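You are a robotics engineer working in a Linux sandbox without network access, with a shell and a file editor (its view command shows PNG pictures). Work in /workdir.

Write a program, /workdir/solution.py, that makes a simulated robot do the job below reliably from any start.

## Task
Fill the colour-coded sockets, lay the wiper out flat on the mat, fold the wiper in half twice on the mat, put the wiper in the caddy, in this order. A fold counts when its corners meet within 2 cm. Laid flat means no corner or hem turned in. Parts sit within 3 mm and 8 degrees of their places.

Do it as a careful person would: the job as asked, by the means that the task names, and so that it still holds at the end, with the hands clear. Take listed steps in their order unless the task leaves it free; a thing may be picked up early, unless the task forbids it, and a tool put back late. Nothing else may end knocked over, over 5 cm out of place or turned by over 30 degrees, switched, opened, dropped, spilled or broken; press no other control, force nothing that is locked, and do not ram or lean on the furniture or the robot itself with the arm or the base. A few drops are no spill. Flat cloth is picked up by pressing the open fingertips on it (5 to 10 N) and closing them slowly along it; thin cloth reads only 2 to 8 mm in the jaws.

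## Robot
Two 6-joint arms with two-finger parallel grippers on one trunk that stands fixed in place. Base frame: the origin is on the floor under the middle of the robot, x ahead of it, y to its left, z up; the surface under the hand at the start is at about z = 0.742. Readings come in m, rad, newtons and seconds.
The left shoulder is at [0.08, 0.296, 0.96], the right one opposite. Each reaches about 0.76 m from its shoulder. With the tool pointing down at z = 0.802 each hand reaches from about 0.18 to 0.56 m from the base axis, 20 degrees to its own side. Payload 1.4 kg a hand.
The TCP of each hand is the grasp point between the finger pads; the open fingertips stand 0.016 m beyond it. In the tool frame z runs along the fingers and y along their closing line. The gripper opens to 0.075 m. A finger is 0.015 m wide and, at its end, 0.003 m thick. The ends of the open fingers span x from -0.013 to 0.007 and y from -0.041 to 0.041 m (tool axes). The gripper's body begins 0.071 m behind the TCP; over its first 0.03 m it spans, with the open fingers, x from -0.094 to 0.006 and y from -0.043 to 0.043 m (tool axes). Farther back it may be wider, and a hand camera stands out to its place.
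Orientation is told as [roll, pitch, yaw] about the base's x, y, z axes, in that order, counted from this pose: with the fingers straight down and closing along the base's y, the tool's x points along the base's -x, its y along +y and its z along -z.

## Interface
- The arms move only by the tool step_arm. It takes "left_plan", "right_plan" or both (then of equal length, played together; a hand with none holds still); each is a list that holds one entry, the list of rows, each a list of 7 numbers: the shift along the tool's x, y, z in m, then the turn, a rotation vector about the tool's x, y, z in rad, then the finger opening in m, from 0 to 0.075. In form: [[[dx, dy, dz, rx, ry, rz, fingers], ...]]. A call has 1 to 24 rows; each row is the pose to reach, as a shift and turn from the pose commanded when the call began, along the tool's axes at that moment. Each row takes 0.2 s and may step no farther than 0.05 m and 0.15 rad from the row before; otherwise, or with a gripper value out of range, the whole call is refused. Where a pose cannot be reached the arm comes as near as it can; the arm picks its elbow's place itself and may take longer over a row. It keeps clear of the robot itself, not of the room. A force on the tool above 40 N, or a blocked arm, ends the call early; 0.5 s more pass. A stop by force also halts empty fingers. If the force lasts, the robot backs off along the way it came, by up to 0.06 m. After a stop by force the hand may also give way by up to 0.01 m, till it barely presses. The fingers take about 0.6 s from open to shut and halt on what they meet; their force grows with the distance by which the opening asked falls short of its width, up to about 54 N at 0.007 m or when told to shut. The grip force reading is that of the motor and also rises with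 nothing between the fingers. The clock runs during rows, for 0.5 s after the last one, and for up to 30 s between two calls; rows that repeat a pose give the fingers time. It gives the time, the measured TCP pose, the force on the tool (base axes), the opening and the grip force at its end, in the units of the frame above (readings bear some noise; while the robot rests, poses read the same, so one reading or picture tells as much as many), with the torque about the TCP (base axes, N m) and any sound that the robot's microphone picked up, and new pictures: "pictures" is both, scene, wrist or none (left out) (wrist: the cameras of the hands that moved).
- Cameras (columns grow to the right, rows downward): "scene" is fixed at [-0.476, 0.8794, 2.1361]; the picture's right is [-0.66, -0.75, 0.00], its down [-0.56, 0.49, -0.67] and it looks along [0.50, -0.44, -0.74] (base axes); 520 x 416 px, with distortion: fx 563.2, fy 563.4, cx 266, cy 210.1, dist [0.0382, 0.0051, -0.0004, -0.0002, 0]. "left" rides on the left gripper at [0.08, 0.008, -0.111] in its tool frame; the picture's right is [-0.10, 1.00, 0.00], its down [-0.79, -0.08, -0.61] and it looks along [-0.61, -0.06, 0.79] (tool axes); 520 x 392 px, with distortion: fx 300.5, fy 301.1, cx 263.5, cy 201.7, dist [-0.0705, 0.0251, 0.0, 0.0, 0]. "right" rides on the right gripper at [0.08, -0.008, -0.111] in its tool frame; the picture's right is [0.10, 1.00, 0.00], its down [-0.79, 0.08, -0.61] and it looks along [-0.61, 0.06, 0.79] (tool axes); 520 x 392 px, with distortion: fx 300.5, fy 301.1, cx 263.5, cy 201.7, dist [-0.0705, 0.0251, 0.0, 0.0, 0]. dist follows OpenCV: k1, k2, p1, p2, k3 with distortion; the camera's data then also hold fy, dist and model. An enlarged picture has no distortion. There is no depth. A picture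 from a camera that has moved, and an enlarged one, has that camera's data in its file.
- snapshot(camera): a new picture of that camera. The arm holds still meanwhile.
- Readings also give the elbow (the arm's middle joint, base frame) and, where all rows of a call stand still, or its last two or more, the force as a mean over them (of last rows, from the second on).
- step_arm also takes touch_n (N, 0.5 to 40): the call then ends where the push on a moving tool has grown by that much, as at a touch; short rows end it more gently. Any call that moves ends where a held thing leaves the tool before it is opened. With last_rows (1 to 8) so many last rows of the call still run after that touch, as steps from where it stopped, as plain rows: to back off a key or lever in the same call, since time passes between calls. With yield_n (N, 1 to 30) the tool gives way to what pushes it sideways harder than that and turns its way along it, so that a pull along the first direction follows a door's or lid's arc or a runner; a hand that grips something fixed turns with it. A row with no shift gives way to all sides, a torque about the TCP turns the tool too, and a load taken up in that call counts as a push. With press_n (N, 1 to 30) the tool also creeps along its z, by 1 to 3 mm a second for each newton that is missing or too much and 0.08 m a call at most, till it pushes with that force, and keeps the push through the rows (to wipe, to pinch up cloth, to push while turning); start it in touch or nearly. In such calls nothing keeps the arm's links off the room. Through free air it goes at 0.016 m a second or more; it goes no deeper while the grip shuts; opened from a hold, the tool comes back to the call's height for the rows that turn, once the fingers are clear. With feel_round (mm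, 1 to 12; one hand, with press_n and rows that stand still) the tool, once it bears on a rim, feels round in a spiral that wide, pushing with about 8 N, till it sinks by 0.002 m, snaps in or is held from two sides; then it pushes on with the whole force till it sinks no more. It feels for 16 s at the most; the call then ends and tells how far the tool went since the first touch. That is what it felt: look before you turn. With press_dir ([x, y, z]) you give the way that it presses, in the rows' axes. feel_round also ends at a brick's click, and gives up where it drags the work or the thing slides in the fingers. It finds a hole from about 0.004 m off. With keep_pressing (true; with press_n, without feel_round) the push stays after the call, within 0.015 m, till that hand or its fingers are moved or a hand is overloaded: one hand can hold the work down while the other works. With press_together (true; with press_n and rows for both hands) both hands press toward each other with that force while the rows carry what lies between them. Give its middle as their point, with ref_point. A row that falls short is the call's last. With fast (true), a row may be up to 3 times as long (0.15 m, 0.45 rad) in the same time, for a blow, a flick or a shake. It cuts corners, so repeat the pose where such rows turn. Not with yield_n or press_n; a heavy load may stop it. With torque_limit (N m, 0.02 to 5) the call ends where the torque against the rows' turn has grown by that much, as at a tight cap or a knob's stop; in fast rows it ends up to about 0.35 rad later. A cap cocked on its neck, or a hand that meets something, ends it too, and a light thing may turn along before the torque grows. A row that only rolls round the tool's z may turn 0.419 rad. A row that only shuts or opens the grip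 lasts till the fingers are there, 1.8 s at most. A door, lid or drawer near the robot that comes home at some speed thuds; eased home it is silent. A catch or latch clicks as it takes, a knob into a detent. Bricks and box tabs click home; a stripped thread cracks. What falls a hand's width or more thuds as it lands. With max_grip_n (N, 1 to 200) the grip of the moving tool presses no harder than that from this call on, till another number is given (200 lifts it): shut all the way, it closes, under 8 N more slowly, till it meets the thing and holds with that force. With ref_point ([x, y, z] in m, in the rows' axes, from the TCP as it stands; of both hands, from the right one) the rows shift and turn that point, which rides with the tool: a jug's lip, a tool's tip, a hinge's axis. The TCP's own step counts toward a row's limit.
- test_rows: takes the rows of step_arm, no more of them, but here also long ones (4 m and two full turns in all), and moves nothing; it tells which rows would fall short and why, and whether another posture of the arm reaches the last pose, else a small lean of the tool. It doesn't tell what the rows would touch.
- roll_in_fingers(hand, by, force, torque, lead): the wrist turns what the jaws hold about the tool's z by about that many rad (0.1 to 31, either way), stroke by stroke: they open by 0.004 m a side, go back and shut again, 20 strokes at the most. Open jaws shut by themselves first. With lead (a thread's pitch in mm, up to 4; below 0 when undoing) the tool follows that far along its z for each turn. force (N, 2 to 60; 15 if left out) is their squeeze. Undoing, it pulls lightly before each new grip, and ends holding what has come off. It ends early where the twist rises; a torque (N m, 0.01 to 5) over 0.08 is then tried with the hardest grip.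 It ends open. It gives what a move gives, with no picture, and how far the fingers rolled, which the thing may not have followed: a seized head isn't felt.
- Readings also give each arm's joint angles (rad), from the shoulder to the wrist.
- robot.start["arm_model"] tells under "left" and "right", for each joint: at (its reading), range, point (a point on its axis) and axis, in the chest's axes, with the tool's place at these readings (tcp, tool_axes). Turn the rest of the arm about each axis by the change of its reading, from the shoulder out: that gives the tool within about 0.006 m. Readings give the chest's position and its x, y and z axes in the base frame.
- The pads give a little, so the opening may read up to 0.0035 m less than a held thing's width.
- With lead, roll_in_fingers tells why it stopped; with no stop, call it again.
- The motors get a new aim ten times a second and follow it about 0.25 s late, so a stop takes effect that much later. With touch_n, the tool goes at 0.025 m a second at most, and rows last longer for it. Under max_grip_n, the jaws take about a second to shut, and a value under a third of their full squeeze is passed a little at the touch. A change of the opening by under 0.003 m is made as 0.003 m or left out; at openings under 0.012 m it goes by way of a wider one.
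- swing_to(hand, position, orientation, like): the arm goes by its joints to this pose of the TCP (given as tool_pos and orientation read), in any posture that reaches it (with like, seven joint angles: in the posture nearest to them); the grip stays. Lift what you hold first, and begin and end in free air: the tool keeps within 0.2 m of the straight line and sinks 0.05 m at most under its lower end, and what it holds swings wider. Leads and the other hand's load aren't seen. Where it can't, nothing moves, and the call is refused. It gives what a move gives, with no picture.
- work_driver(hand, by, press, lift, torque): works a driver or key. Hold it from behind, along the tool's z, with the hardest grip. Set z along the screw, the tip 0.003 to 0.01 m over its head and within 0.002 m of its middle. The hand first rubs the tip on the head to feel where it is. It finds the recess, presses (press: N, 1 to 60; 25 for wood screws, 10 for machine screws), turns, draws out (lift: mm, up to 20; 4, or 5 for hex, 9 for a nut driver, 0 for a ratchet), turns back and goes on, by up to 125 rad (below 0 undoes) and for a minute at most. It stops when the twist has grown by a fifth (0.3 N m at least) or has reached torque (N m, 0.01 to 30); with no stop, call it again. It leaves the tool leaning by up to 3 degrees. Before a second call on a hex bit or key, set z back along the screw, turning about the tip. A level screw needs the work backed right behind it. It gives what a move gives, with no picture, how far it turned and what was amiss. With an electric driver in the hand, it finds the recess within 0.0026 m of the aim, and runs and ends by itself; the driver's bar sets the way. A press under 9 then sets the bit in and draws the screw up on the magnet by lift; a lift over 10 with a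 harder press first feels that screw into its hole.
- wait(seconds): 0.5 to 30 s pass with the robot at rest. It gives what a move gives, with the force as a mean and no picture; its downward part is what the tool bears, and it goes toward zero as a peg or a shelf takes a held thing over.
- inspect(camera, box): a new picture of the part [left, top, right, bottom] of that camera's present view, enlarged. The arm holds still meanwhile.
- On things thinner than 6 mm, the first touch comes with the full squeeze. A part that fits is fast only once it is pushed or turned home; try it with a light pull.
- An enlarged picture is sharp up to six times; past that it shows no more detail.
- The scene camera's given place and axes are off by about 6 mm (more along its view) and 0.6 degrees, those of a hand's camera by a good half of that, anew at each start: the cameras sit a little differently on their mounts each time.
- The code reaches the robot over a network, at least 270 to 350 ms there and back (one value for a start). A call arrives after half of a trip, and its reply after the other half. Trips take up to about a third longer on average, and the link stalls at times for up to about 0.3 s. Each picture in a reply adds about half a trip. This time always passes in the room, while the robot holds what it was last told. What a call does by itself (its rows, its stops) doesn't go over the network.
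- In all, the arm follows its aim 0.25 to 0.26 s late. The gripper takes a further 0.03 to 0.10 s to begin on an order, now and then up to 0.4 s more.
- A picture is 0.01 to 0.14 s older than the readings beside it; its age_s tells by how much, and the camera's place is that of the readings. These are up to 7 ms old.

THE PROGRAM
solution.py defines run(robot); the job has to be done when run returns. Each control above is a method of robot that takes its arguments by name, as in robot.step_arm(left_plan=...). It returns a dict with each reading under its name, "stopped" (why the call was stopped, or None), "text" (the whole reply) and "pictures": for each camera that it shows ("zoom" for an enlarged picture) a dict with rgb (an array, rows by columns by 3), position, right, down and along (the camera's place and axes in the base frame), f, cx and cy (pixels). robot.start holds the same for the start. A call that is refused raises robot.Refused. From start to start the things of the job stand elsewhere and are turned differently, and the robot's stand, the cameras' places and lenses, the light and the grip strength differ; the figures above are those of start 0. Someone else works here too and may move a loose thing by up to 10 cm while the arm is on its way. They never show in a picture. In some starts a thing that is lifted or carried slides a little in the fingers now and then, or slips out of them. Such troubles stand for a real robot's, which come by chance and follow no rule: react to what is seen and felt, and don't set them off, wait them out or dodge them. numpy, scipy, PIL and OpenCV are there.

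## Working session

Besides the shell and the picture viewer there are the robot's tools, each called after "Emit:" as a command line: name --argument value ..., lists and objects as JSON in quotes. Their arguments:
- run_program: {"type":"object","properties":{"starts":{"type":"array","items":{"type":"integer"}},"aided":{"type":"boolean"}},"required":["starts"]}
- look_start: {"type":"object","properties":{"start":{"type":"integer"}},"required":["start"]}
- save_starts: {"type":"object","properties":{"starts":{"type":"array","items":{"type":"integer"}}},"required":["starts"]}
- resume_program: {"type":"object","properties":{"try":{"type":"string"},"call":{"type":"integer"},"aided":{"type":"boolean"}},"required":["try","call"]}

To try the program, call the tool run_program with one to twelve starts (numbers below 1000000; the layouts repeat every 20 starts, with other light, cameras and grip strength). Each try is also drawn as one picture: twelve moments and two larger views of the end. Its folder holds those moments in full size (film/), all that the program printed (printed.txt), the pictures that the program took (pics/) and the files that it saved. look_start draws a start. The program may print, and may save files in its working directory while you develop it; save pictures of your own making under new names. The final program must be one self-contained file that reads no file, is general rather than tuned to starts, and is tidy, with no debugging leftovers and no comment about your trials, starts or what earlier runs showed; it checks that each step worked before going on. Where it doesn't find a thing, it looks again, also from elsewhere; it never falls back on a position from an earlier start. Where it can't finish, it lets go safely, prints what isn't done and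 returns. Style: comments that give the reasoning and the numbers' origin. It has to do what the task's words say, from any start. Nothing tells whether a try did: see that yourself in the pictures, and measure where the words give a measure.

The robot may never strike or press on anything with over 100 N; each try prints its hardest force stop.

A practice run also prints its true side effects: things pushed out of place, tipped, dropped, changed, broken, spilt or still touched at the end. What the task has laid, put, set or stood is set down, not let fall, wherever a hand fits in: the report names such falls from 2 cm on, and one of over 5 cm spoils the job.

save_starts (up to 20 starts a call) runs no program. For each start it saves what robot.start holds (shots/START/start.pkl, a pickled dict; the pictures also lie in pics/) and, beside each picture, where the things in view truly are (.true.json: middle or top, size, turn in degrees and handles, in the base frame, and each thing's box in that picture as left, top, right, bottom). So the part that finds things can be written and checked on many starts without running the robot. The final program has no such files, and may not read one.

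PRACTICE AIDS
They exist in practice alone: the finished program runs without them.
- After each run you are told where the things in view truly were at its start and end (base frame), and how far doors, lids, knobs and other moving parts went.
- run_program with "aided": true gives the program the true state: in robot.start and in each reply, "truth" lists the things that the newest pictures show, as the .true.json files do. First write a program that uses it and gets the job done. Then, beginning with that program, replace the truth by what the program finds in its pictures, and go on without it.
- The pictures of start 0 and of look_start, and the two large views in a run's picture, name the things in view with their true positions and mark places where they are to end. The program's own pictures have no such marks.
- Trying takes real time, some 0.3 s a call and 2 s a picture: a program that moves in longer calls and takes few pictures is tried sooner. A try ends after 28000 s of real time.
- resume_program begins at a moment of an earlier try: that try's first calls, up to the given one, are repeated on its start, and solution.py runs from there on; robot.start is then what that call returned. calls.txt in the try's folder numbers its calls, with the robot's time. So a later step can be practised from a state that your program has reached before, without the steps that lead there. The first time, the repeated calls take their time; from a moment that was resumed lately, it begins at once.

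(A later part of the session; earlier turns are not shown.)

```bash
cd /workdir && ls && wc -l src/*.py && cat src/65_folding.py
```

```text
__pycache__
base.py
c1.py
c2.py
c3.py
c4.py
cdev.py
dev.py
e.py
e1.py
e10.py
e11.py
e12.py
e13.py
e14.py
e15.py
e16.py
e17.py
e18.py
e19.py
e2.py
e20.py
e21.py
e22.py
e23.py
e24.py
e25.py
e26.py
e27.py
e28.py
e29.py
e3.py
e30.py
e31.py
e32.py
e33.py
e4.py
e5.py
e6.py
e7.py
e8.py
e9.py
ecloth.py
ed.py
fem.py
k1.py
k2.py
k3.py
k4.py
k5.py
kin.py
lg.py
lib.py
mk.sh
montage.py
off.py
p1.py
p2.py
p3.py
p4.py
pics
pv.py
runs
shots
show.py
solution.py
src
start0
t1.py
t10.py
t11.py
t12.py
t13.py
t14.py
t15.py
t16.py
t17.py
t18.py
t19.py
t2.py
t20.py
t21.py
t22.py
t23.py
t24.py
t25.py
t26.py
t27.py
t28.py
t29.py
t3.py
t30.py
t31.py
t32.py
t33.py
t34.py
t35.py
t36.py
t37.py
t38.py
t39.py
t4.py
t40.py
t41.py
t42.py
t43.py
t44.py
t45.py
t46.py
t47.py
t5.py
t6.py
t7.py
t8.py
t9.py
tmp
two.py
v1.py
v2.py
vis.py
x1.py
x10.py
x11.py
x2.py
x3.py
x4.py
x5.py
x6.py
x7.py
x8.py
x9.py
   170 src/10_geometry.py
    96 src/15_vision.py
   371 src/20_arm.py
   199 src/30_mat.py
   263 src/50_parts.py
   362 src/55_kitting.py
   123 src/60_wiper.py
   577 src/65_folding.py
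    23 src/90_run.py
  2184 total


# ---------------------------------------------------------------------------------------------
# Steps 2 to 4: the wiper is laid out, folded twice and put away
# ---------------------------------------------------------------------------------------------

# Least widths in the fingers.  Empty they read 0, and each layer of cloth adds about 1 mm.
TWO_LAYERS, THREE_LAYERS, FOUR_LAYERS = 0.0012, 0.0028, 0.0035
OVER_RIM = STRIP_Z + 0.032      # held any lower, the drooping packet pushes the caddy along


def touching(xy, R):
    """Where the fingertips rest on cloth; a leaning tip meets it with its edge, 7 mm off its line."""
    return at(xy, MAT_Z + 0.001 + 0.007 * abs(R[2, 0]))


def facing_in(ahead, side, lean=0.0):
    """Axes of a hand that faces the other one and closes along `ahead`; leaning that way, it reaches farther.

    Tilted by 0.45, the two grippers' bodies stay 3 cm apart when their tips are 13 cm apart.
    """
    return turn(-lean * at(across(ahead), 0)) @ tool(angle_of(-side * across(ahead)), 0.45)


def polyline(corners, steps):
    """Rows along straight pieces between corners, no entry changing by more than its step."""
    corners = np.array(corners, float)
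    return [row for a, b in zip(corners, corners[1:])
            for row in np.linspace(a, b, int(np.max(np.abs(b - a) / steps)) + 2)[1:]]


class Folding:
    def __init__(self, rig, kitting):
        self.rig, self.kitting = rig, kitting
        self.near_edge, self.right_edge = rig.mat - MAT_HALF
        self.place = rig.mat + [-0.03, -0.33]       # where the wiper is expected
        self.ahead = np.array([1.0, 0.0])           # about the direction of its long side as it lay flat
        self.z = HEM_Z                              # the height of its outline
        self.smoothed = self.askew = False          # the packet's hem has been flattened; it fell short
        self.caddy_seen = False                     # since the packet was last moved toward it
        self.mishaps = 0                            # moves in a row that have gone wrong
        self.nudges = 0                             # slides of the packet on the caddy

    # -- Looking

    def view(self, arm, target):
        """A picture with the target in the part of it that the fingers leave free; after a mishap, from elsewhere."""
        yaw, height = arm.outward(target) + (0, -0.3, 0.5)[self.mishaps % 3], 0.96 - 0.02 * (self.mishaps % 3)
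        for tilt in np.arange(-0.1, 0.7, 0.1):
            R = tool(yaw, tilt)
            p = at(target + target - arm.camera_at(at(target, height), R).on_plane([260, 120], MAT_Z), height)
            while p[0] < 0.25:      # keeps the camera off the robot's own deck
                p[0] += 0.01
            if arm.ease(p, R) > 0.03:
                self.rig.fly({arm: (p, R, OPEN)}, hold=1)
                return [self.rig.look(arm)]
        return []

    def survey(self):
        """Finds the wiper, and looks from more places until its whole hem has been seen."""
        arm, z = self.rig.left if self.place[1] > self.rig.mat[1] + 0.15 else self.rig.right, self.z
        self.clear_for(arm)
        cameras = self.view(arm, self.place)
        search = [self.place + shift for shift in ([0, -0.2], [0.15, 0], [0, 0.2], [-0.15, 0])] + [self.rig.mat]
        for _ in range(8):
            outline = Outline(cameras, self.place, z) if cameras else None
            if outline and outline.found:
                self.place = outline.centre
                if len(outline.unseen) < 4:
                    break
                # The next view is aimed where most of the hem is still hidden.
                target = outline.unseen[(dist(outline.unseen[:, None], outline.unseen) < 0.1).sum(1).argmax()]
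            elif search:
                target = search.pop(0)
            cameras += self.view(arm, target)
        if not (outline and outline.found):
            raise Unfinished("the wiper is nowhere to be seen")
        self.ahead = outline.facing(self.ahead).ahead
        return outline

    def clear_for(self, arm):
        other = self.rig.right if arm is self.rig.left else self.rig.left
        if other.pose[0][1] * other.side < 0.4:
            park(self.rig, other)

    # -- Touching

    def hover(self, spots, opening, outline):
        """Goes above {arm: (place, axes)}, and checks from there that the wiper is still as the outline has it."""
        self.rig.fly({arm: (at(xy, MAT_Z + 0.06), R, opening) for arm, (xy, R) in spots.items()}, hold=1)
        cameras = [self.rig.look(arm) for arm in spots]
        if not all(outline.agrees(camera) for camera in cameras):
            raise Unfinished("the wiper is no longer where it was")
        return cameras

    def press(self, spots, opening, force):
        """Sets open fingertips down at {arm: (place, axes)}; returns the places commanded."""
        self.rig.fly({arm: (touching(xy, R) + 0.012 * UP, R, opening) for arm, (xy, R) in spots.items()}, pace=0.015)
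        aims = {arm: touching(xy + 0.7 * (xy - arm.pose[0][:2]), R) for arm, (xy, R) in spots.items()}
        self.go({arm: [(aims[arm], R, opening, force * share) for share in (0, 0.3, 0.6, 1, 1)]
                 for arm, (_, R) in spots.items()})
        return aims

    def go(self, paths):
        stopped = self.rig.follow(paths)
        if stopped:
            raise Unfinished(f"a move with the wiper was cut short: {stopped}")

    def pinch(self, spots, opening, force, sound, shift=(0, 0)):
        """Presses on the wiper and closes slowly along it, while the hands move by `shift`.

        Unless each hand's hold is then `sound`, the fingers smooth the cloth out again.
        """
        aims = self.press(spots, opening, force)

        def paths(rows):
            return {arm: [(aims[arm] + at(shift, 0) * (1 - gap / opening), R, gap, force * share) for gap, share in rows]
                    for arm, (_, R) in spots.items()}

        for _ in range(4):
            # A pleat that buckles between the fingers can be taken for a lost hold, which ends the call.
            gap = min(arm.width for arm in spots)
            if not self.rig.follow(paths([(gap, 1)] + polyline([(gap, 1), (0, 1)], 0.0045) + [(0, 1)] * 3)):
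                break
        if not all([sound(arm) for arm in spots]):
            self.rig.follow(paths(polyline([(0, 1), (opening, 1), (opening, 0)], [0.0045, 0.5])))
            raise Unfinished("the fingers didn't catch a clean pleat")
        self.go(paths([(0, 0.5), (0, 0)]))

    def even_pleat(self, arm):
        """Whether the hem lies flat on both sides of the shut fingers; a fingertip can ruck up a second pleat."""
        p, R = arm.pose
        steps = plane_grid([0, 0.025], [0.04, 0.02], 0.001)
        red = red_on_plane([self.rig.look(arm)], at(p[:2] + steps @ unit(R[:2, [1, 0]].T), HEM_Z))[1]
        hem = (red * steps[..., 1]).max(1)[np.abs(steps[:, 0, 0]) > 0.012]
        return arm.width > TWO_LAYERS and np.ptp(hem) < 0.009

    def check_hold(self, arms):
        for arm in arms:
            if arm.width < TWO_LAYERS:
                raise Unfinished(f"the {arm.name} hand has no hold on the wiper")

    def rise(self, *arms):
        self.rig.withdraw(arms, 0.8, pace=0.015)

    def tilt_for(self, arm, spots, turns):
        """The yaws and the least tilt with which a hand follows these spots on the mat and turns."""
        yaws = turns + np.mean([arm.outward(xy) for xy in spots] - turns)
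        some = np.linspace(0, len(spots) - 1, 4).astype(int)
        return yaws, max(arm.least_tilt([at(spots[i], MAT_Z), at(spots[i], MAT_Z + 0.06)], yaws[i]) for i in some)

    def drag(self, arm, outline, spots, yaws, tilt, opening):
        """Slides the wiper under open fingertips, which go through the spots and yaws.

        They hold it better than the mat does, so it follows them like a card.
        """
        start = {arm: (spots[0], tool(yaws[0], tilt))}
        self.hover(start, opening, outline)
        self.press(start, opening, 3)
        R = tool(yaws[-1], tilt)
        self.go({arm: [(touching(xy, R), tool(yaw, tilt), opening, 3) for xy, yaw in zip(spots, yaws)]})
        # Friction leaves the soft arm about 8 mm behind.
        end = touching(2 * spots[-1] - arm.pose[0][:2], R)
        self.go({arm: [(end, R, opening, 3)] * 2 + [(touching(spots[-1], R), R, opening, 0)]})
        self.rise(arm)
        self.place = spots[-1] + turned(outline.centre - spots[0], yaws[-1] - yaws[0])
        self.ahead = turned(outline.ahead, yaws[-1] - yaws[0])

    def slide(self, outline, offset, stations):
        """Slides the folded wiper, held at an offset from its centre, through (x, y, turn) stations."""
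        stations = [(*outline.centre, 0)] + stations
        rows = np.array(stations[:1] + polyline(stations, [0.015, 0.015, 0.08]))
        spots = rows[:, :2] + turned(offset, rows[:, 2])
        self.drag(self.rig.right, outline, spots, *self.tilt_for(self.rig.right, spots, rows[:, 2]), OPEN)

    def tow(self, outline, goal, angle):
        """Draws the flat wiper to a goal and turns it by an angle.

        One layer buckles if it is pushed or twisted.  So it is held far to the front, at a spot
        behind which it swings by the angle of its own accord, as a trailer does.
        """
        holds = plane_grid([0, 0], outline.size / 2 - 0.026, 0.01).reshape(-1, 2) @ [outline.ahead, outline.left]
        travels = goal + turned(holds, angle) - outline.centre - holds
        shares = np.linspace(0, 1, int(dist(travels, 0).max() / 0.015) + 3)
        spots, turns = outline.centre + holds + shares[:, None, None] * travels, np.zeros((len(shares), len(holds)))
        for i in range(1, len(shares)):
            # 0.008 m2 stands for the wiper's size; it comes from summing the friction over its area.
            levers = (across(turned(holds, turns[i - 1])) * travels).sum(1) * shares[1]
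            turns[i] = turns[i - 1] + levers / (0.008 + dist(holds, 0) ** 2)
        # A pressing fingertip can catch on the mat's edge, so a hold ends before it would cross that.
        inside = (MAT_HALF - np.abs(spots - self.rig.mat)).min(-1)
        free = (inside * np.sign(inside[0]) > 0.019) & (spots[..., 0] > self.near_edge + 0.02)
        ends = np.cumprod(free & (dist(spots, self.rig.right.foot) < 0.61), 0).sum(0) - 1
        lead, length = (holds * unit(travels)).sum(1), dist(travels, 0) * shares[ends]
        cost = np.abs(angle - turns[ends, np.arange(len(ends))]) - 8 * lead * length + 20 * np.maximum(0.03 - lead, 0)
        usable = np.nonzero((ends > 0) & (length > 0.015))[0]
        for i in usable[np.argsort(cost[usable])][:60:3]:
            way = spots[:ends[i] + 1, i]
            yaws, tilt = self.tilt_for(self.rig.right, way, turns[:ends[i] + 1, i])
            if tilt < 0.7:
                return self.drag(self.rig.right, outline, way, yaws, tilt, 0.016)
        raise Unfinished("the wiper is out of reach")

    # -- Step 2: flat on the mat

    def lay_out(self, outline):
        """One move toward the flat wiper's place on the mat; says whether it is there already.

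        A hem that meets the mat's 2 mm step head on is turned under.  So one corner is lifted over
        the step, and the hem then climbs it slantwise, starting from that corner.
        """
        mat = self.rig.mat
        # At x = 0.48 both hands reach it well and have room to lay the first fold toward the robot.
        goal = np.array([np.clip(0.48, mat[0] - 0.04, mat[0] + 0.04), mat[1] - 0.03])
        angle, onto = angle_of(outline.ahead), outline.corners[[0, 3], 1] - self.right_edge
        if dist(outline.centre, goal) < 0.025 and abs(angle) < 0.15:
            return True
        # The far corner leads if it is the nearer to the mat, unless it would have to be lifted out of reach.
        end = 1 if angle > 0 and (onto[1] > 0.004 or mat[0] < 0.5) else -1

        def slanted(least, x, pick, depth):
            """Tows until the hem slants by `least`, with the corner that `pick` picks so deep on the mat."""
            slant = end * max(end * angle, least) - angle
            offsets = turned(outline.corners - outline.centre, slant)
            self.tow(outline, np.array([max(x, self.near_edge + 0.02 - offsets[:, 0].min()),
                                        self.right_edge + depth - pick(offsets[[0, 3], 1])]), slant)

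        # Drawn by its near corner, the wiper swings toward the table's edge; by its far one, out of reach.
        x = self.near_edge + 0.21 if end > 0 else goal[0]
        if onto.min() > 0.01:
            self.tow(outline, goal, -angle)
        elif onto.max() > 0.06:         # there is room for the fingers on the mat
            slanted(max(abs(angle), 0.3) + 0.1, outline.centre[0], min, 0.04)
        elif onto.max() > 0.004:
            slanted(0.3, outline.centre[0], max, 0.095)
        elif onto.max() < -0.06 or end * angle < 0.05 or end * (outline.centre[0] - x) > 0.04:
            slanted(0.15, x, max, -0.025)
        else:
            self.lift_corner(outline, end, 0.07 - onto.max())
        return False

    def stretch(self, outline):
        """Draws a pleat out of the unfolded wiper, by one end of the side that has lost most length."""
        arm, ends, options = self.rig.right, np.roll(outline.corners, -1, 0), []
        lost = WIPER[[1, 0, 1, 0]] - dist(outline.corners, ends)
        a, b = outline.corners[lost.argmax()], ends[lost.argmax()]
        for end, way in ((a, unit(a - b)), (b, unit(b - a))):
            spots = end + 0.03 * across(unit(b - a)) + np.linspace(-0.04, lost.max() - 0.02, 7)[:, None] * way
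            yaws, tilt = self.tilt_for(arm, spots, np.zeros(len(spots)))
            inside = (MAT_HALF - np.abs(spots - self.rig.mat)).min(1)
            options.append((min((inside * np.sign(inside[0])).min(), 0.04) - 0.1 * tilt, spots, yaws, tilt))
        self.drag(arm, outline, *max(options, key=lambda option: option[0])[1:], 0.016)
< truncated lines 395-451 >
...     angle = np.pi / 2 - angle_of(outline.ahead)
        if dist(outline.centre, goal) < 0.014 and abs(angle) < 0.1:
            return True
        # While it turns, its corners are to stay on the mat.
        pivot = np.maximum(goal, self.rig.mat - MAT_HALF + 0.175)
        stations = [(*pivot, 0), (*pivot, angle)] if abs(angle) > 0.3 else []
        self.slide(outline, np.zeros(2), stations + [(*goal, angle)])
        return False

    def fold_second(self, outline):
        """Carries the strip's near end over onto its far end."""
        rig, ahead, left = self.rig, -outline.left, outline.ahead
        near, far = outline.corners[[3, 0]].mean(0), outline.corners[[2, 1]]
        opening = 0.04      # of the fingers; as much cloth goes into the pleat, and comes out of it again

        def hands(middle, left):
            return {arm: middle + arm.side * (outline.size[0] / 2 - 0.021) * left for arm in rig.arms}

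        def poses(middle, left, height, lean, gap):
            return {arm: (at(xy, MAT_Z + height), facing_in(-across(left), arm.side, lean), gap)
                    for arm, xy in hands(middle, left).items()}

        def swing(shares, end, end_left, lean):
            """An arch 7.5 cm high, well within the 10 cm of cloth between the fingers and the fold."""
            path = [poses(start + k * (end - start), unit(left + k * (end_left - left)),
                          0.006 + 0.008 * k + 0.15 * np.sqrt(k - k * k), lean * k, 0) for k in shares]
            self.go({arm: [row[arm] for row in path] for arm in rig.arms})
            self.check_hold(rig.arms)

        # The inner fingers pin the strip and the outer ones, from 5 mm beyond it, push its hem toward
        # them: so both layers buckle.
        start = near + (opening - 0.005) * ahead
        holds = {arm: (xy, facing_in(ahead, arm.side, 0.05))
                 for arm, xy in hands(start - opening / 2 * ahead, left).items()}
        self.hover(holds, opening, outline)
        self.pinch(holds, opening, 8, lambda arm: arm.width > THREE_LAYERS, opening / 2 * ahead)
        shares = (1 - np.cos(np.linspace(0, np.pi, 25)[1:])) / 2
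        swing(shares[:11], far.mean(0) - opening * ahead, left, 0)

        # Pinching draws the far end a centimetre or two out of place, so it is measured again from half way.
        far = np.array([corner_seen(rig.look(arm), xy, unit(ahead + arm.side * left)) for arm, xy in zip(rig.arms, far)])
        end_left = unit(far[0] - far[1])
        ahead = -across(end_left)
        end = far.mean(0) - opening * ahead
        swing(shares[11:], end, end_left, self.lean_for(hands(end, end_left), ahead, 0.012))

        # The hem stands up between the fingers.  The near one stays in front of it while they open, and
        # then passes on above it, so that it springs out flat.
        lean = self.lean_for(hands(end + 0.036 * ahead, end_left), ahead, 0.04)
        for shift, height in (0.002, 0.016), (0.013, 0.028):
            middle = at(end + shift * ahead, height) + 0.045 / 2 * at(np.cos(lean) * ahead, np.sin(lean))
            rig.fly(poses(middle[:2], end_left, middle[2], lean, 0.045), pace=0.005)
        rig.fly(poses(end, end_left, 0.13, lean, None))
        self.place, self.z, self.smoothed = end - 0.015 * ahead, PACKET_Z, False

    def turn_packet(self, outline):
        """Turns the packet so that its last fold faces the tray; says whether it does already."""
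        angle = wrap(self.kitting.caddy.yaw - angle_of(outline.ahead))
        if abs(angle) < 0.3:
            return True
        self.slide(outline, np.zeros(2), [(*outline.centre, angle)])
        return False

    def spread(self, pin, outline, tilt, stages):
        """Pins the packet with one fingertip, while the other works toward its hems in (opening, roll, force) stages."""
        arm, left, yaw = self.rig.right, outline.left, angle_of(outline.ahead)
        first, roll, force = stages[0]
        middle, R = pin - first / 2 * left, tool(yaw, tilt, roll)
        self.rig.fly({arm: (at(middle, MAT_Z + 0.035), R, first)})
        aim = self.press({arm: (middle, R)}, first, force)[arm] + 0.003 * UP
        self.go({arm: [(aim - at((gap - first) / 2 * left, roll * gap / 2), tool(yaw, tilt, roll), gap, force)
                       for gap, roll, force in polyline(stages, [0.004, 0.05, 1.5])]})
        self.rig.withdraw([arm], MAT_Z + 0.035, pace=0.015)

    def flatten_hem(self, outline):
        """Takes out what the pinch leaves in the upper layers: at times a ruck, and always a kink 15 mm from the hem.

        The ruck is brushed out to the hem.  The kink, pressed flat, springs back to 45 degrees, so it is bent
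        the other way: one fingertip holds the hem down and draws it toward the other, which raises a small arch.
        """
        arm, left, yaw = self.rig.right, outline.left, angle_of(outline.ahead)
        for hem in outline.corners[2] - 0.016 * outline.ahead, outline.corners[1] + 0.016 * outline.ahead:
            tilt = arm.least_tilt([at(hem + 0.07 * left, z) for z in (MAT_Z, MAT_Z + 0.06)], yaw, roll=-0.15)
            above = {arm: (hem, tool(yaw, tilt))}
            self.hover(above, 0.012, outline)
            for _ in range(3):
                # These rolls keep the brushing finger 3 mm above the pinning one, just touching the top layer.
                self.spread(hem + OPEN * left, outline, tilt,
                            [(0.012, -0.15, 4), (0.03, -0.1, 4), (OPEN, -0.05, 4), (OPEN, -0.05, 4), (OPEN, -0.05, 0)])
                top = top_hem_seen(*self.hover(above, 0.012, outline), hem, left)
                if dist(top, hem) < 0.014:
                    break
            self.askew |= dist(top, hem) > 0.024    # the task's 2 cm, and 4 mm that a raised hem gains when laid flat
            self.spread(top + 0.033 * left, outline, tilt,
                        [(0.012, -0.15, 4), (0.034, -0.15, 4), (0.034, 0, 4), (0.034, 0, 4), (0.023, 0, 4),
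                         (0.023, 0, 4), (0.034, 0, 4), (0.034, 0, 0)])
        self.rise(arm)

    # -- Step 4: into the caddy

    def tray_plan(self):
        """How far along the tray the packet is to lie, and the hand's tilts on the mat and in the tray.

        A tilted hand reaches farther, but its camera then hangs low over the parts in their sockets.
        """
        arm, caddy, options = self.rig.left, self.kitting.caddy, []
        for along in np.arange(0.13, 0.195, 0.01):      # the packet then has a centimetre to spare at each end
            def tilt(aside, least):
                return arm.least_tilt([at(caddy.place([along, aside]), z) for z in (TRAY_Z, OVER_RIM)], caddy.yaw, least)

            first = tilt(-0.135, 0)
            last = tilt(0.075, tilt(-0.05, max(first - 0.2, 0)))    # a greater change would twist the packet
            room = min(hand_room(at(caddy.place([along, aside]), z), tool(caddy.yaw, last), 0.03, self.kitting.things())
                       for aside, z in ((-0.05, OVER_RIM), (0, STRIP_Z + 0.01), (0.04, TRAY_Z + 0.01), (0.07, TRAY_Z + 0.006)))
            options.append((min(room, 0.02) - 0.1 * first - 0.1 * abs(along - 0.15), along, first, last))
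        return max(options)[1:]

    def line_up(self, outline):
        """Slides the packet abreast of the tray, with room for a leaning hand; says whether it is there already."""
        caddy = self.kitting.caddy
        goal, angle = caddy.place([self.tray_plan()[0], -0.355]), wrap(caddy.yaw - angle_of(outline.ahead))
        if np.all(np.abs(caddy.local(outline.centre) - caddy.local(goal)) < [0.015, 0.02]) and abs(angle) < 0.12:
            return True
        self.slide(outline, -0.025 * outline.ahead, [(*goal, angle)])
        return False

    def scoop(self, outline):
        """Takes the packet by its last fold, while the other hand keeps it from sliding away.

        The fold is a loop whose tip stands 7 mm off the mat.  One finger slides under it like a
        spatula and the other comes down on it, so that no layer is shifted against another.
        """
        rig, arm, left, yaw = self.rig, self.rig.left, outline.left, angle_of(outline.ahead)
        fold = outline.corners[[0, 3]].mean(0)
        # Rolled by 0.9, the gripper's body just clears the mat.  For more reach it comes in slantwise, not
        # tilted: a raised corner of the fingertip would dent the loop instead of passing under it.
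        slant = arm.least_lean([at(fold - 0.035 * left, z) for z in (MAT_Z, OVER_RIM)],
                               lambda slant: tool(yaw + slant, 0, -0.9))
        R = tool(yaw + slant, 0, -0.9)
        self.clear_for(arm)
        camera, = self.hover({arm: (fold + 0.02 * left, R)}, 0.028, outline)
        edge = edge_seen(camera, fold, left)
        spot = edge - 0.105 * left
        leaning_away = tool(yaw, rig.right.least_tilt([at(spot, z) for z in (MAT_Z, 0.8)], yaw, roll=0.3), 0.3)
        rig.fly({rig.right: (at(spot - 0.03 * left, 0.81), leaning_away, 0.012)})
        self.press({rig.right: (spot, leaning_away)}, 0.012, 4)

        def pose(gap, under, lag):
            """The hand with its lower fingertip so far under the fold, 1.5 mm off the mat: in touch it would dig in."""
            return touching(edge - under * left, R) + 0.002 * UP - gap / 2 * R[:, 1] + lag, R, gap

        lag = np.zeros(3)
        for height in (0.008, 0.001):
            rig.fly({arm: pose(0.028, -0.01, lag + height * UP)}, pace=0.012)
            lag += 0.7 * (pose(0.028, -0.01, height * UP)[0] - arm.pose[0])
        # If only the outer loop is caught, the layers would be drawn apart; the fingers then go in deeper.
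        last = 0.028, -0.01
        for under in (0.018, 0.028, 0.034):
            rows = polyline([last, (0.028, last[1]), (0.028, under), (0, under + 0.008)], [0.0045, 0.004])
            self.go({arm: [pose(gap, depth, lag) for gap, depth in rows + rows[-1:] * 3]})
            if arm.width > FOUR_LAYERS:
                break
            last = rows[-1]
        self.rise(rig.right)
        self.check_hold([arm])

    def put_away(self, outline):
        """Draws the packet by its last fold over the tray's rim, and lays it down inside."""
        rig, arm, caddy = self.rig, self.rig.left, self.kitting.caddy
        along, first, last = self.tray_plan()
        self.scoop(outline)

        def clear(p, R, gap):
            """The pose, raised until the hand keeps off the parts."""
            while hand_room(p, R, gap, self.kitting.things()) < 0.008:
                p = p + 0.002 * UP
            return p, R, gap

        def inside(aside, z, tilt):
            return at(caddy.place([along, aside]), z), tool(caddy.yaw, tilt)

        poses = [(at(arm.pose[0], MAT_Z + 0.008), arm.pose[1]), inside(-0.135, OVER_RIM, first),
                 inside(-0.05, OVER_RIM, last), inside(0.055, TRAY_Z + 0.01, last)]
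        self.caddy_seen = False
        self.go({arm: [clear(*pose, 0) for pose in glide(poses, 0.012)]})
        self.check_hold([arm])
        # The inner finger stays where it is, and the outer one stops short of the wall.
        rig.move({arm: clear(*inside(0.065, TRAY_Z + 0.01, last), 0.024)}, pace=0.006, hold=2)
        self.rise(arm)
        self.place = caddy.place([along, 0])

    def settle(self, outline):
        """Slides a packet that lies across the rim on into the tray or, if it is mostly outside, back."""
        caddy = self.kitting.caddy
        self.nudges += 1
        if self.nudges > 4:
            raise Unfinished("the wiper won't lie within the tray")
        along, first, last = self.tray_plan()
        here, aside = caddy.local(outline.centre)
        # It is held 4 cm off its middle, away from the rim, and no nearer to the parts than when it is put in.
        hold, goal, tilt = (0.04, 0.04, last) if aside > -0.1 else (-0.04, -0.25, first)
        rows = [(max(here, along), min(aside + hold, 0.06), 0),
                (along + max(along - here, 0), goal, wrap(caddy.yaw - angle_of(outline.ahead)))]
        rows = np.array(rows[:1] + polyline(rows, [0.015, 0.015, 0.08]))
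        spots, yaws = caddy.place(rows[:, :2]), caddy.yaw + rows[:, 2] - rows[-1, 2] / 2
        tilt = self.rig.left.least_tilt([at(xy, MAT_Z + z) for xy in spots[[0, -1]] for z in (0, 0.06)], caddy.yaw, tilt)
        self.drag(self.rig.left, outline, spots, yaws, tilt, 0.02)

    # -- The order of the work

    def recover(self):
        """After a mishap: lowers what is still held, lets go of it and gets the hands clear."""
        rig = self.rig
        for arm in rig.arms:
            p, R = arm.pose
            if arm.gap < 0.005 and arm.width > 0.001:
                rig.move({arm: (at(p, min(p[2], self.kitting.floor_at(p) + 0.012)), R, 0)}, pace=0.012)
        rig.grip({arm: max(arm.width, 0.03) for arm in rig.arms}, rows=4)
        self.rise(*rig.arms)
        rig.withdraw(rig.arms, 0.87)

    def advance(self):
        """Looks how far the work has got, and makes the next move; says whether it is all done."""
        outline, caddy = self.survey(), self.kitting.caddy
        folds = outline.folds()
        if self.smoothed and not self.caddy_seen:
            self.kitting.run()      # makes sure of the parts again, and finds where the caddy now stands
            self.caddy_seen = True
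        on_caddy = self.smoothed and caddy.within(CADDY_BOX, outline.corners).any()
        if on_caddy and not caddy.within(TRAY_BOX, outline.corners, 0.003).all():
            self.settle(outline)
        elif folds is None and outline.area > 0.75 * WIPER.prod():
            self.stretch(outline)
        elif folds is None:
            raise Unfinished("the wiper lies neither flat nor evenly folded")
        elif folds == 0:
            if self.lay_out(outline):
                self.fold_first(outline)
        elif folds == 1:
            if self.turn_strip(outline):
                self.fold_second(outline)
        elif on_caddy:
            return True
        elif not self.smoothed:
            if self.turn_packet(outline):
                self.flatten_hem(outline)
                self.smoothed = True
        elif self.line_up(outline):
            self.put_away(outline)
        return False

    def run(self):
        """Lays the wiper out, folds it twice and puts it away; without mishaps that takes about 12 moves."""
        for _ in range(30):
            try:
                if self.mishaps:
                    self.recover()
                if self.advance():
                    break
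                self.mishaps = 0
            except Unfinished as mishap:
                self.mishaps += 1
                if self.mishaps > 5:
                    raise
                print(f"trying again: {mishap}")
        else:
            raise Unfinished("the wiper's moves don't lead to the goal")
        if self.askew:
            raise Unfinished("it is in the caddy, but its corners were seen more than 2 cm apart")
```

```bash
cd /workdir && cat src/60_wiper.py && cat src/90_run.py && cat mk.sh cdev.py c2.py
```

```text
# ---------------------------------------------------------------------------------------------
# The wiper, as the cameras show it
# ---------------------------------------------------------------------------------------------

WIPER = np.array([0.338, 0.278])        # its sides, measured in pictures
HEM_Z = MAT_Z + 0.002
PACKET_Z = MAT_Z + 0.005


def red_on_plane(cameras, points):
    """Which of the points the cameras see, and which of those as red."""
    seen = red = 0
    for camera in cameras:
        pixels = camera.pixel(points)
        # Glancing views blur the hem, so they count for less.
        weight = (sample(camera.clear, pixels) > 0.99) * (camera.p[2] - MAT_Z) / dist(points, camera.p) ** 3
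        seen, red = seen + weight, red + weight * sample(colour_masks(camera.rgb)["red"], pixels)
    return seen > 0, red > 0.5 * seen


def corner_seen(camera, near, outward):
    """Where a picture shows a corner of the wiper that was within 4 cm of `near`."""
    grid = plane_grid(near, 0.05, 0.001)
    points = grid[opened(red_on_plane([camera], at(grid, HEM_Z))[1], 1)]
    if len(points) < 30:
        raise Unfinished("the wiper's end has been drawn away")
    return points[np.argsort(points @ outward)[-10:]].mean(0) + 0.002 * outward


def edge_seen(camera, near, outward):
    """Where a picture from straight above shows an edge of the packet that was within 2 cm of `near`."""
    steps = plane_grid([0, 0], [0.025, 0.01], 0.0005)
    seen, red = red_on_plane([camera], at(near + steps @ [outward, across(outward)], PACKET_Z))
    if not 0.1 < red.mean() < 0.9 or seen.mean() < 0.95:
        raise Unfinished("the wiper's edge doesn't show")
    return near + 0.05 * (red.mean() - 0.5) * outward


def top_hem_seen(camera, near, inward):
    """Where a picture from straight above shows the packet's top hem: at the innermost step from shade to red."""
    steps = plane_grid([0.009, 0], [0.023, 0.003], 0.0005)
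    colours = camera.sample(camera.rgb, at(near + steps @ [inward, across(inward)], MAT_Z + 0.014)).mean(1)
    rise = np.log((colours[4:, 0] + 8) / (colours[:-4, 0] + 8)) * (tints(colours[4:])[0] > 0.25)
    peaks = (rise >= 0.5 * rise.max()) & (rise == ndimage.maximum_filter1d(rise, 7))
    return near + steps[2:-2, 0, 0][peaks][-1] * inward


class Outline:
    """The wiper seen from above, and the four-sided figure that fits it best."""

    def __init__(self, cameras, near, z=HEM_Z):
        grid = plane_grid(near, 0.4, 0.002)
        seen, red = red_on_plane(cameras, at(grid, z))
        pieces = ndimage.label(opened(red, 1))[0]
        largest = pieces == np.bincount(pieces.ravel(), minlength=2)[1:].argmax() + 1
        # Highlights on ridges are too pale to count as red; the slits and holes that they leave are filled.
        cloth = ndimage.binary_fill_holes(ndimage.binary_closing(largest, disc(4)))
        self.z, self.area = z, cloth.sum() * 0.002 ** 2
        self.found = self.area > 0.004      # the red gauge shows a third of that at most
        if not self.found:
            return
        around = grown(cloth, 1) & ~cloth
        self.points, self.unseen = grid[cloth], grid[around & ~seen]
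        self.hem = grid[around & seen | cloth & grown(around & seen, 1)]

        box = cv2.boxPoints(cv2.minAreaRect(self.points.astype(np.float32))).astype(float)
        self.corners = box[np.argsort(np.arctan2(*(box - box.mean(0)).T[::-1]))]
        for scale in (0.008, 0.003):
            self.fit_sides(scale)
        self.centre = self.corners.mean(0)

    def depths(self, points):
        """How far points lie inside each side."""
        inward = across(unit(np.roll(self.corners, -1, 0) - self.corners))
        return ((points[..., None, :] - self.corners) * inward).sum(-1)

    def fit_sides(self, scale):
        depths, lines = self.depths(self.hem), []
        for i, (a, b) in enumerate(zip(self.corners, np.roll(self.corners, -1, 0))):
            mine = depths.argmin(1) == i
            share, depth = (self.hem[mine] - a) @ (b - a) / dist(a, b) ** 2, depths[mine, i]
            ends = least_squares(lambda e: np.r_[e[0] + share * (e[1] - e[0]) - depth, 0.3 * e], [0, 0],
                                 loss="soft_l1", f_scale=scale, x_scale=0.01).x
            lines.append(np.cross(*at([a, b] + ends[:, None] * across(unit(b - a)), 1.0)))
        crossings = np.cross(np.roll(lines, 1, 0), lines)
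        self.corners = crossings[:, :2] / crossings[:, 2:]

    def facing(self, ahead):
        """Orders the corners near left, near right, far right, far left, looking about along `ahead`."""
        first = np.argmax(unit(self.corners - np.roll(self.corners, 1, 0)) @ -ahead)
        self.corners = near_left, near_right, far_right, far_left = np.roll(self.corners, -first, 0)
        along, aside = far_left + far_right - near_left - near_right, near_left + far_left - near_right - far_right
        self.size = np.array([dist(along, 0), dist(aside, 0)]) / 2
        self.ahead = unit(unit(along) - across(unit(aside)))
        self.left = across(self.ahead)
        return self

    def flaw(self):
        """How far the hem strays from the figure, and how much of each corner is missing."""
        return np.abs(self.depths(self.hem).min(1)).max(), dist(self.points[:, None], self.corners).min(0)

    def folds(self):
        """How often the wiper is folded, going by its size; None if it lies askew or crumpled."""
        stray, missing = self.flaw()
        for folds, size in enumerate((WIPER, WIPER * [0.5, 1], WIPER / 2)):
            if np.all(np.abs(self.size - size) < 0.016) and stray < 0.03 and missing.max() < 0.03:
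                return folds
        return None

    def agrees(self, camera):
        """Whether a later picture still shows the wiper here, to within 8 mm."""
        grid, z = plane_grid(self.centre, 0.3, 0.004), self.z
        seen, red = red_on_plane([camera], at(grid, z))
        seen &= dist(grid, camera.p[:2]) < 1.2 * (camera.p[2] - z)
        depth = self.depths(grid).min(-1)
        # Folds stand up to 22 mm high, and so hide more of the mat than they lie on.
        raised = self.depths(camera.on_plane(camera.pixel(at(grid, z)), z + 0.022)).min(-1)
        # Where it catches the light it is paler, yet still redder than the table or the mat.
        pale = camera.sample(tints(smooth(camera.rgb, 0.7))[0], at(grid, z)) > 0.25
        wrong = seen & np.where(red, np.maximum(depth, raised) < -0.008, ~pale & (depth > 0.008)) & (depth > -0.04)
        return wrong.sum() < 40


# ---------------------------------------------------------------------------------------------
# The job
# ---------------------------------------------------------------------------------------------

def run(robot):
    rig = Rig(robot)
    work = kitting = Kitting(rig)
    undone = "filling the sockets, and all that is to be done with the wiper"
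    try:
        calibrate(rig)
        kitting.run()
        park(rig, rig.left)
        work, undone = Folding(rig, kitting), "getting the wiper, folded twice, into the caddy"
        work.run()
        print("done: the parts are in their sockets and the folded wiper is in the caddy")
    except Exception as reason:     # whatever has gone wrong, the hands must still let go and get clear
        print(f"not done: {undone} ({reason})")
        with suppress(Unfinished):
            work.recover()
    with suppress(Unfinished):
        park(rig, *rig.arms)
#!/bin/bash
# mk.sh exp.py... -> solution.py with the dev harness ; lib.py for offline use
cat src/[1-8]*.py > lib.py
cat lib.py dev.py "$@" > solution.py
python3 -m py_compile solution.py
def truth(rig):
    rig.robot.inspect(camera='scene',box=[0,0,520,416]); t=rig.robot.truth['wiper']; W=np.array(t['own_corners']); W[:,:2]+=offset(rig); return W,t
def now(rig): return max(o.get('time_s',0) for _,_,o in rig.robot.log)
def rep(rig,tag,o=None):
    W,t=truth(rig); s=f"{rig.robot.base+len(rig.robot.log)-1} {tag} t{now(rig):.0f} "+str(np.round((W-[0,0,MAT_Z])*1000).astype(int).tolist()).replace(' ','')+f" top{(t['top_z']-MAT_Z)*1e3:.0f} w{rig.left.width*1e3:.1f},{rig.right.width*1e3:.1f}"
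    if o is not None:
        f,m=o.flaw(); s+=f" | size{(o.size*1e3).round().astype(int)} flaw{f*1e3:.0f} {(m*1e3).round().astype(int)} err{(dist(W[:,None,:2],o.corners).min(1)*1e3).round().astype(int)} uns{len(o.unseen)} folds{o.folds()}"
    open('trace.txt','a').write(s+'\n')
    if VERBOSE: print(s)
    return W
SUM=[]
LAST=[np.zeros((3,3))]
def _mark(self,tag,o=None):
    if tag=='z':
        if P.get('pics'): a=self.rig.left; u,v=a.camera_at(*a.pose).pixel(a.pose[0]); self.rig.look(a,[u-100,v-70,u+100,v+80])
        return
    if tag=='zz':
        for a in self.rig.arms if P.get('pics2') else (): u,v=a.camera_at(*a.pose).pixel(a.pose[0]); self.rig.look(a,[u-110,v-60,u+110,v+105])
        return
    if tag[:4]=='even' and not VERBOSE: SUM.append(tag); return
    W=rep(self.rig,tag,o); d=np.sort(dist(W[:,None],W).ravel())*1e3; top=(self.rig.robot.truth['wiper']['top_z']-MAT_Z)*1e3
    if o is not None:
        k=o.folds(); s=f'F{top:.0f}' if k==0 else f'S{d[6]:.0f}' if k==1 else f'P{d[-1]:.0f}' if k==2 else '?'
        if k==2:
            D=np.c_[(W[[2,3,0],:2]-W[1,:2])@np.c_[-o.left,o.ahead],W[[2,3,0],2]-W[1,2]]*1e3
            if np.abs(D-LAST[0]).max()>2.5: LAST[0]=D; s+='('+'|'.join(','.join(f'{v:.0f}' for v in r) for r in D)+')'
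        SUM.append(s)
    elif tag[:3] in('in ','eve'): SUM.append(tag)
    if tag=='p2' and not getattr(self,'_p2',0): snaps(self.rig)
    if tag=='p2': self._p2=1-getattr(self,'_p2',0)
    if SNAPS and o is None: snaps(self.rig)
Folding.mark=_mark
def snaps(rig):
    for a in rig.arms: rig.look(a)
VERBOSE=1; SNAPS=0
Outline.z=PACKET_Z
_pa=Folding.put_away
def _put(self,o):
    c0=np.array(self.rig.robot.truth['caddy']['centre'][:2])
    try: _pa(self,o)
    finally: truth(self.rig); SUM.append(f"cad{dist(c0,self.rig.robot.truth['caddy']['centre'][:2])*1e3:.0f}")
Folding.put_away=_put
Arm.casts=[]

Folding.mishaps=Folding.nudges=0; Folding.askew=False
def _after(name,f):
    g=getattr(Folding,name)
    def h(self,*a,**k):
        r=g(self,*a,**k); f(self,r,*a); return r
    setattr(Folding,name,h)
_after('survey',lambda s,r: s.mark('seen',r))
_after('pinch',lambda s,r,*a: (SUM.append('[%.1f,%.1f]'%(s.rig.left.width*1e3,s.rig.right.width*1e3)),s.mark('pinched')))
_after('scoop',lambda s,r,o: (SUM.append('sc[%.1f,%.0f]'%(s.rig.left.width*1e3,(o.corners[[0,3]].mean(0)-s.rig.left.pose[0][:2])@o.left*1e3)),s.mark('scooped')))
_after('spread',lambda s,r,pin,o,t,st: s.mark('ironed' if len(st)==5 else 'flattened'))
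_ths=top_hem_seen
def top_hem_seen(c,near,inward):
    r=_ths(c,near,inward); _CAMS[-1]['ref']=r,inward; SUM.append('h%.0f'%((r-near)@inward*1e3)); return r
VERBOSE=0
def startno(): return int(os.getcwd().split('start')[-1])
_adv=Folding.advance
def _advance(self):
    checkpoint(self.rig,'wiper'); return _adv(self)
Folding.advance=_advance
def experiment(tap):
    rig=begin(tap); r,l=rig.right,rig.left; tag=rig.tag
    try:
        if tag=='start': calibrate(rig); checkpoint(rig,'cal'); tag='cal'
        if tag=='cal':
            K=rig.kit=Kitting(rig); K.run(); park(rig,l); rig.fold=Folding(rig,K)
        rig.fold.run(); park(rig,l,r)
    except (SystemExit,Unfinished) as e: print('FAILED',e)
    finally: print(*SUM)
VAR=[dict()]
```

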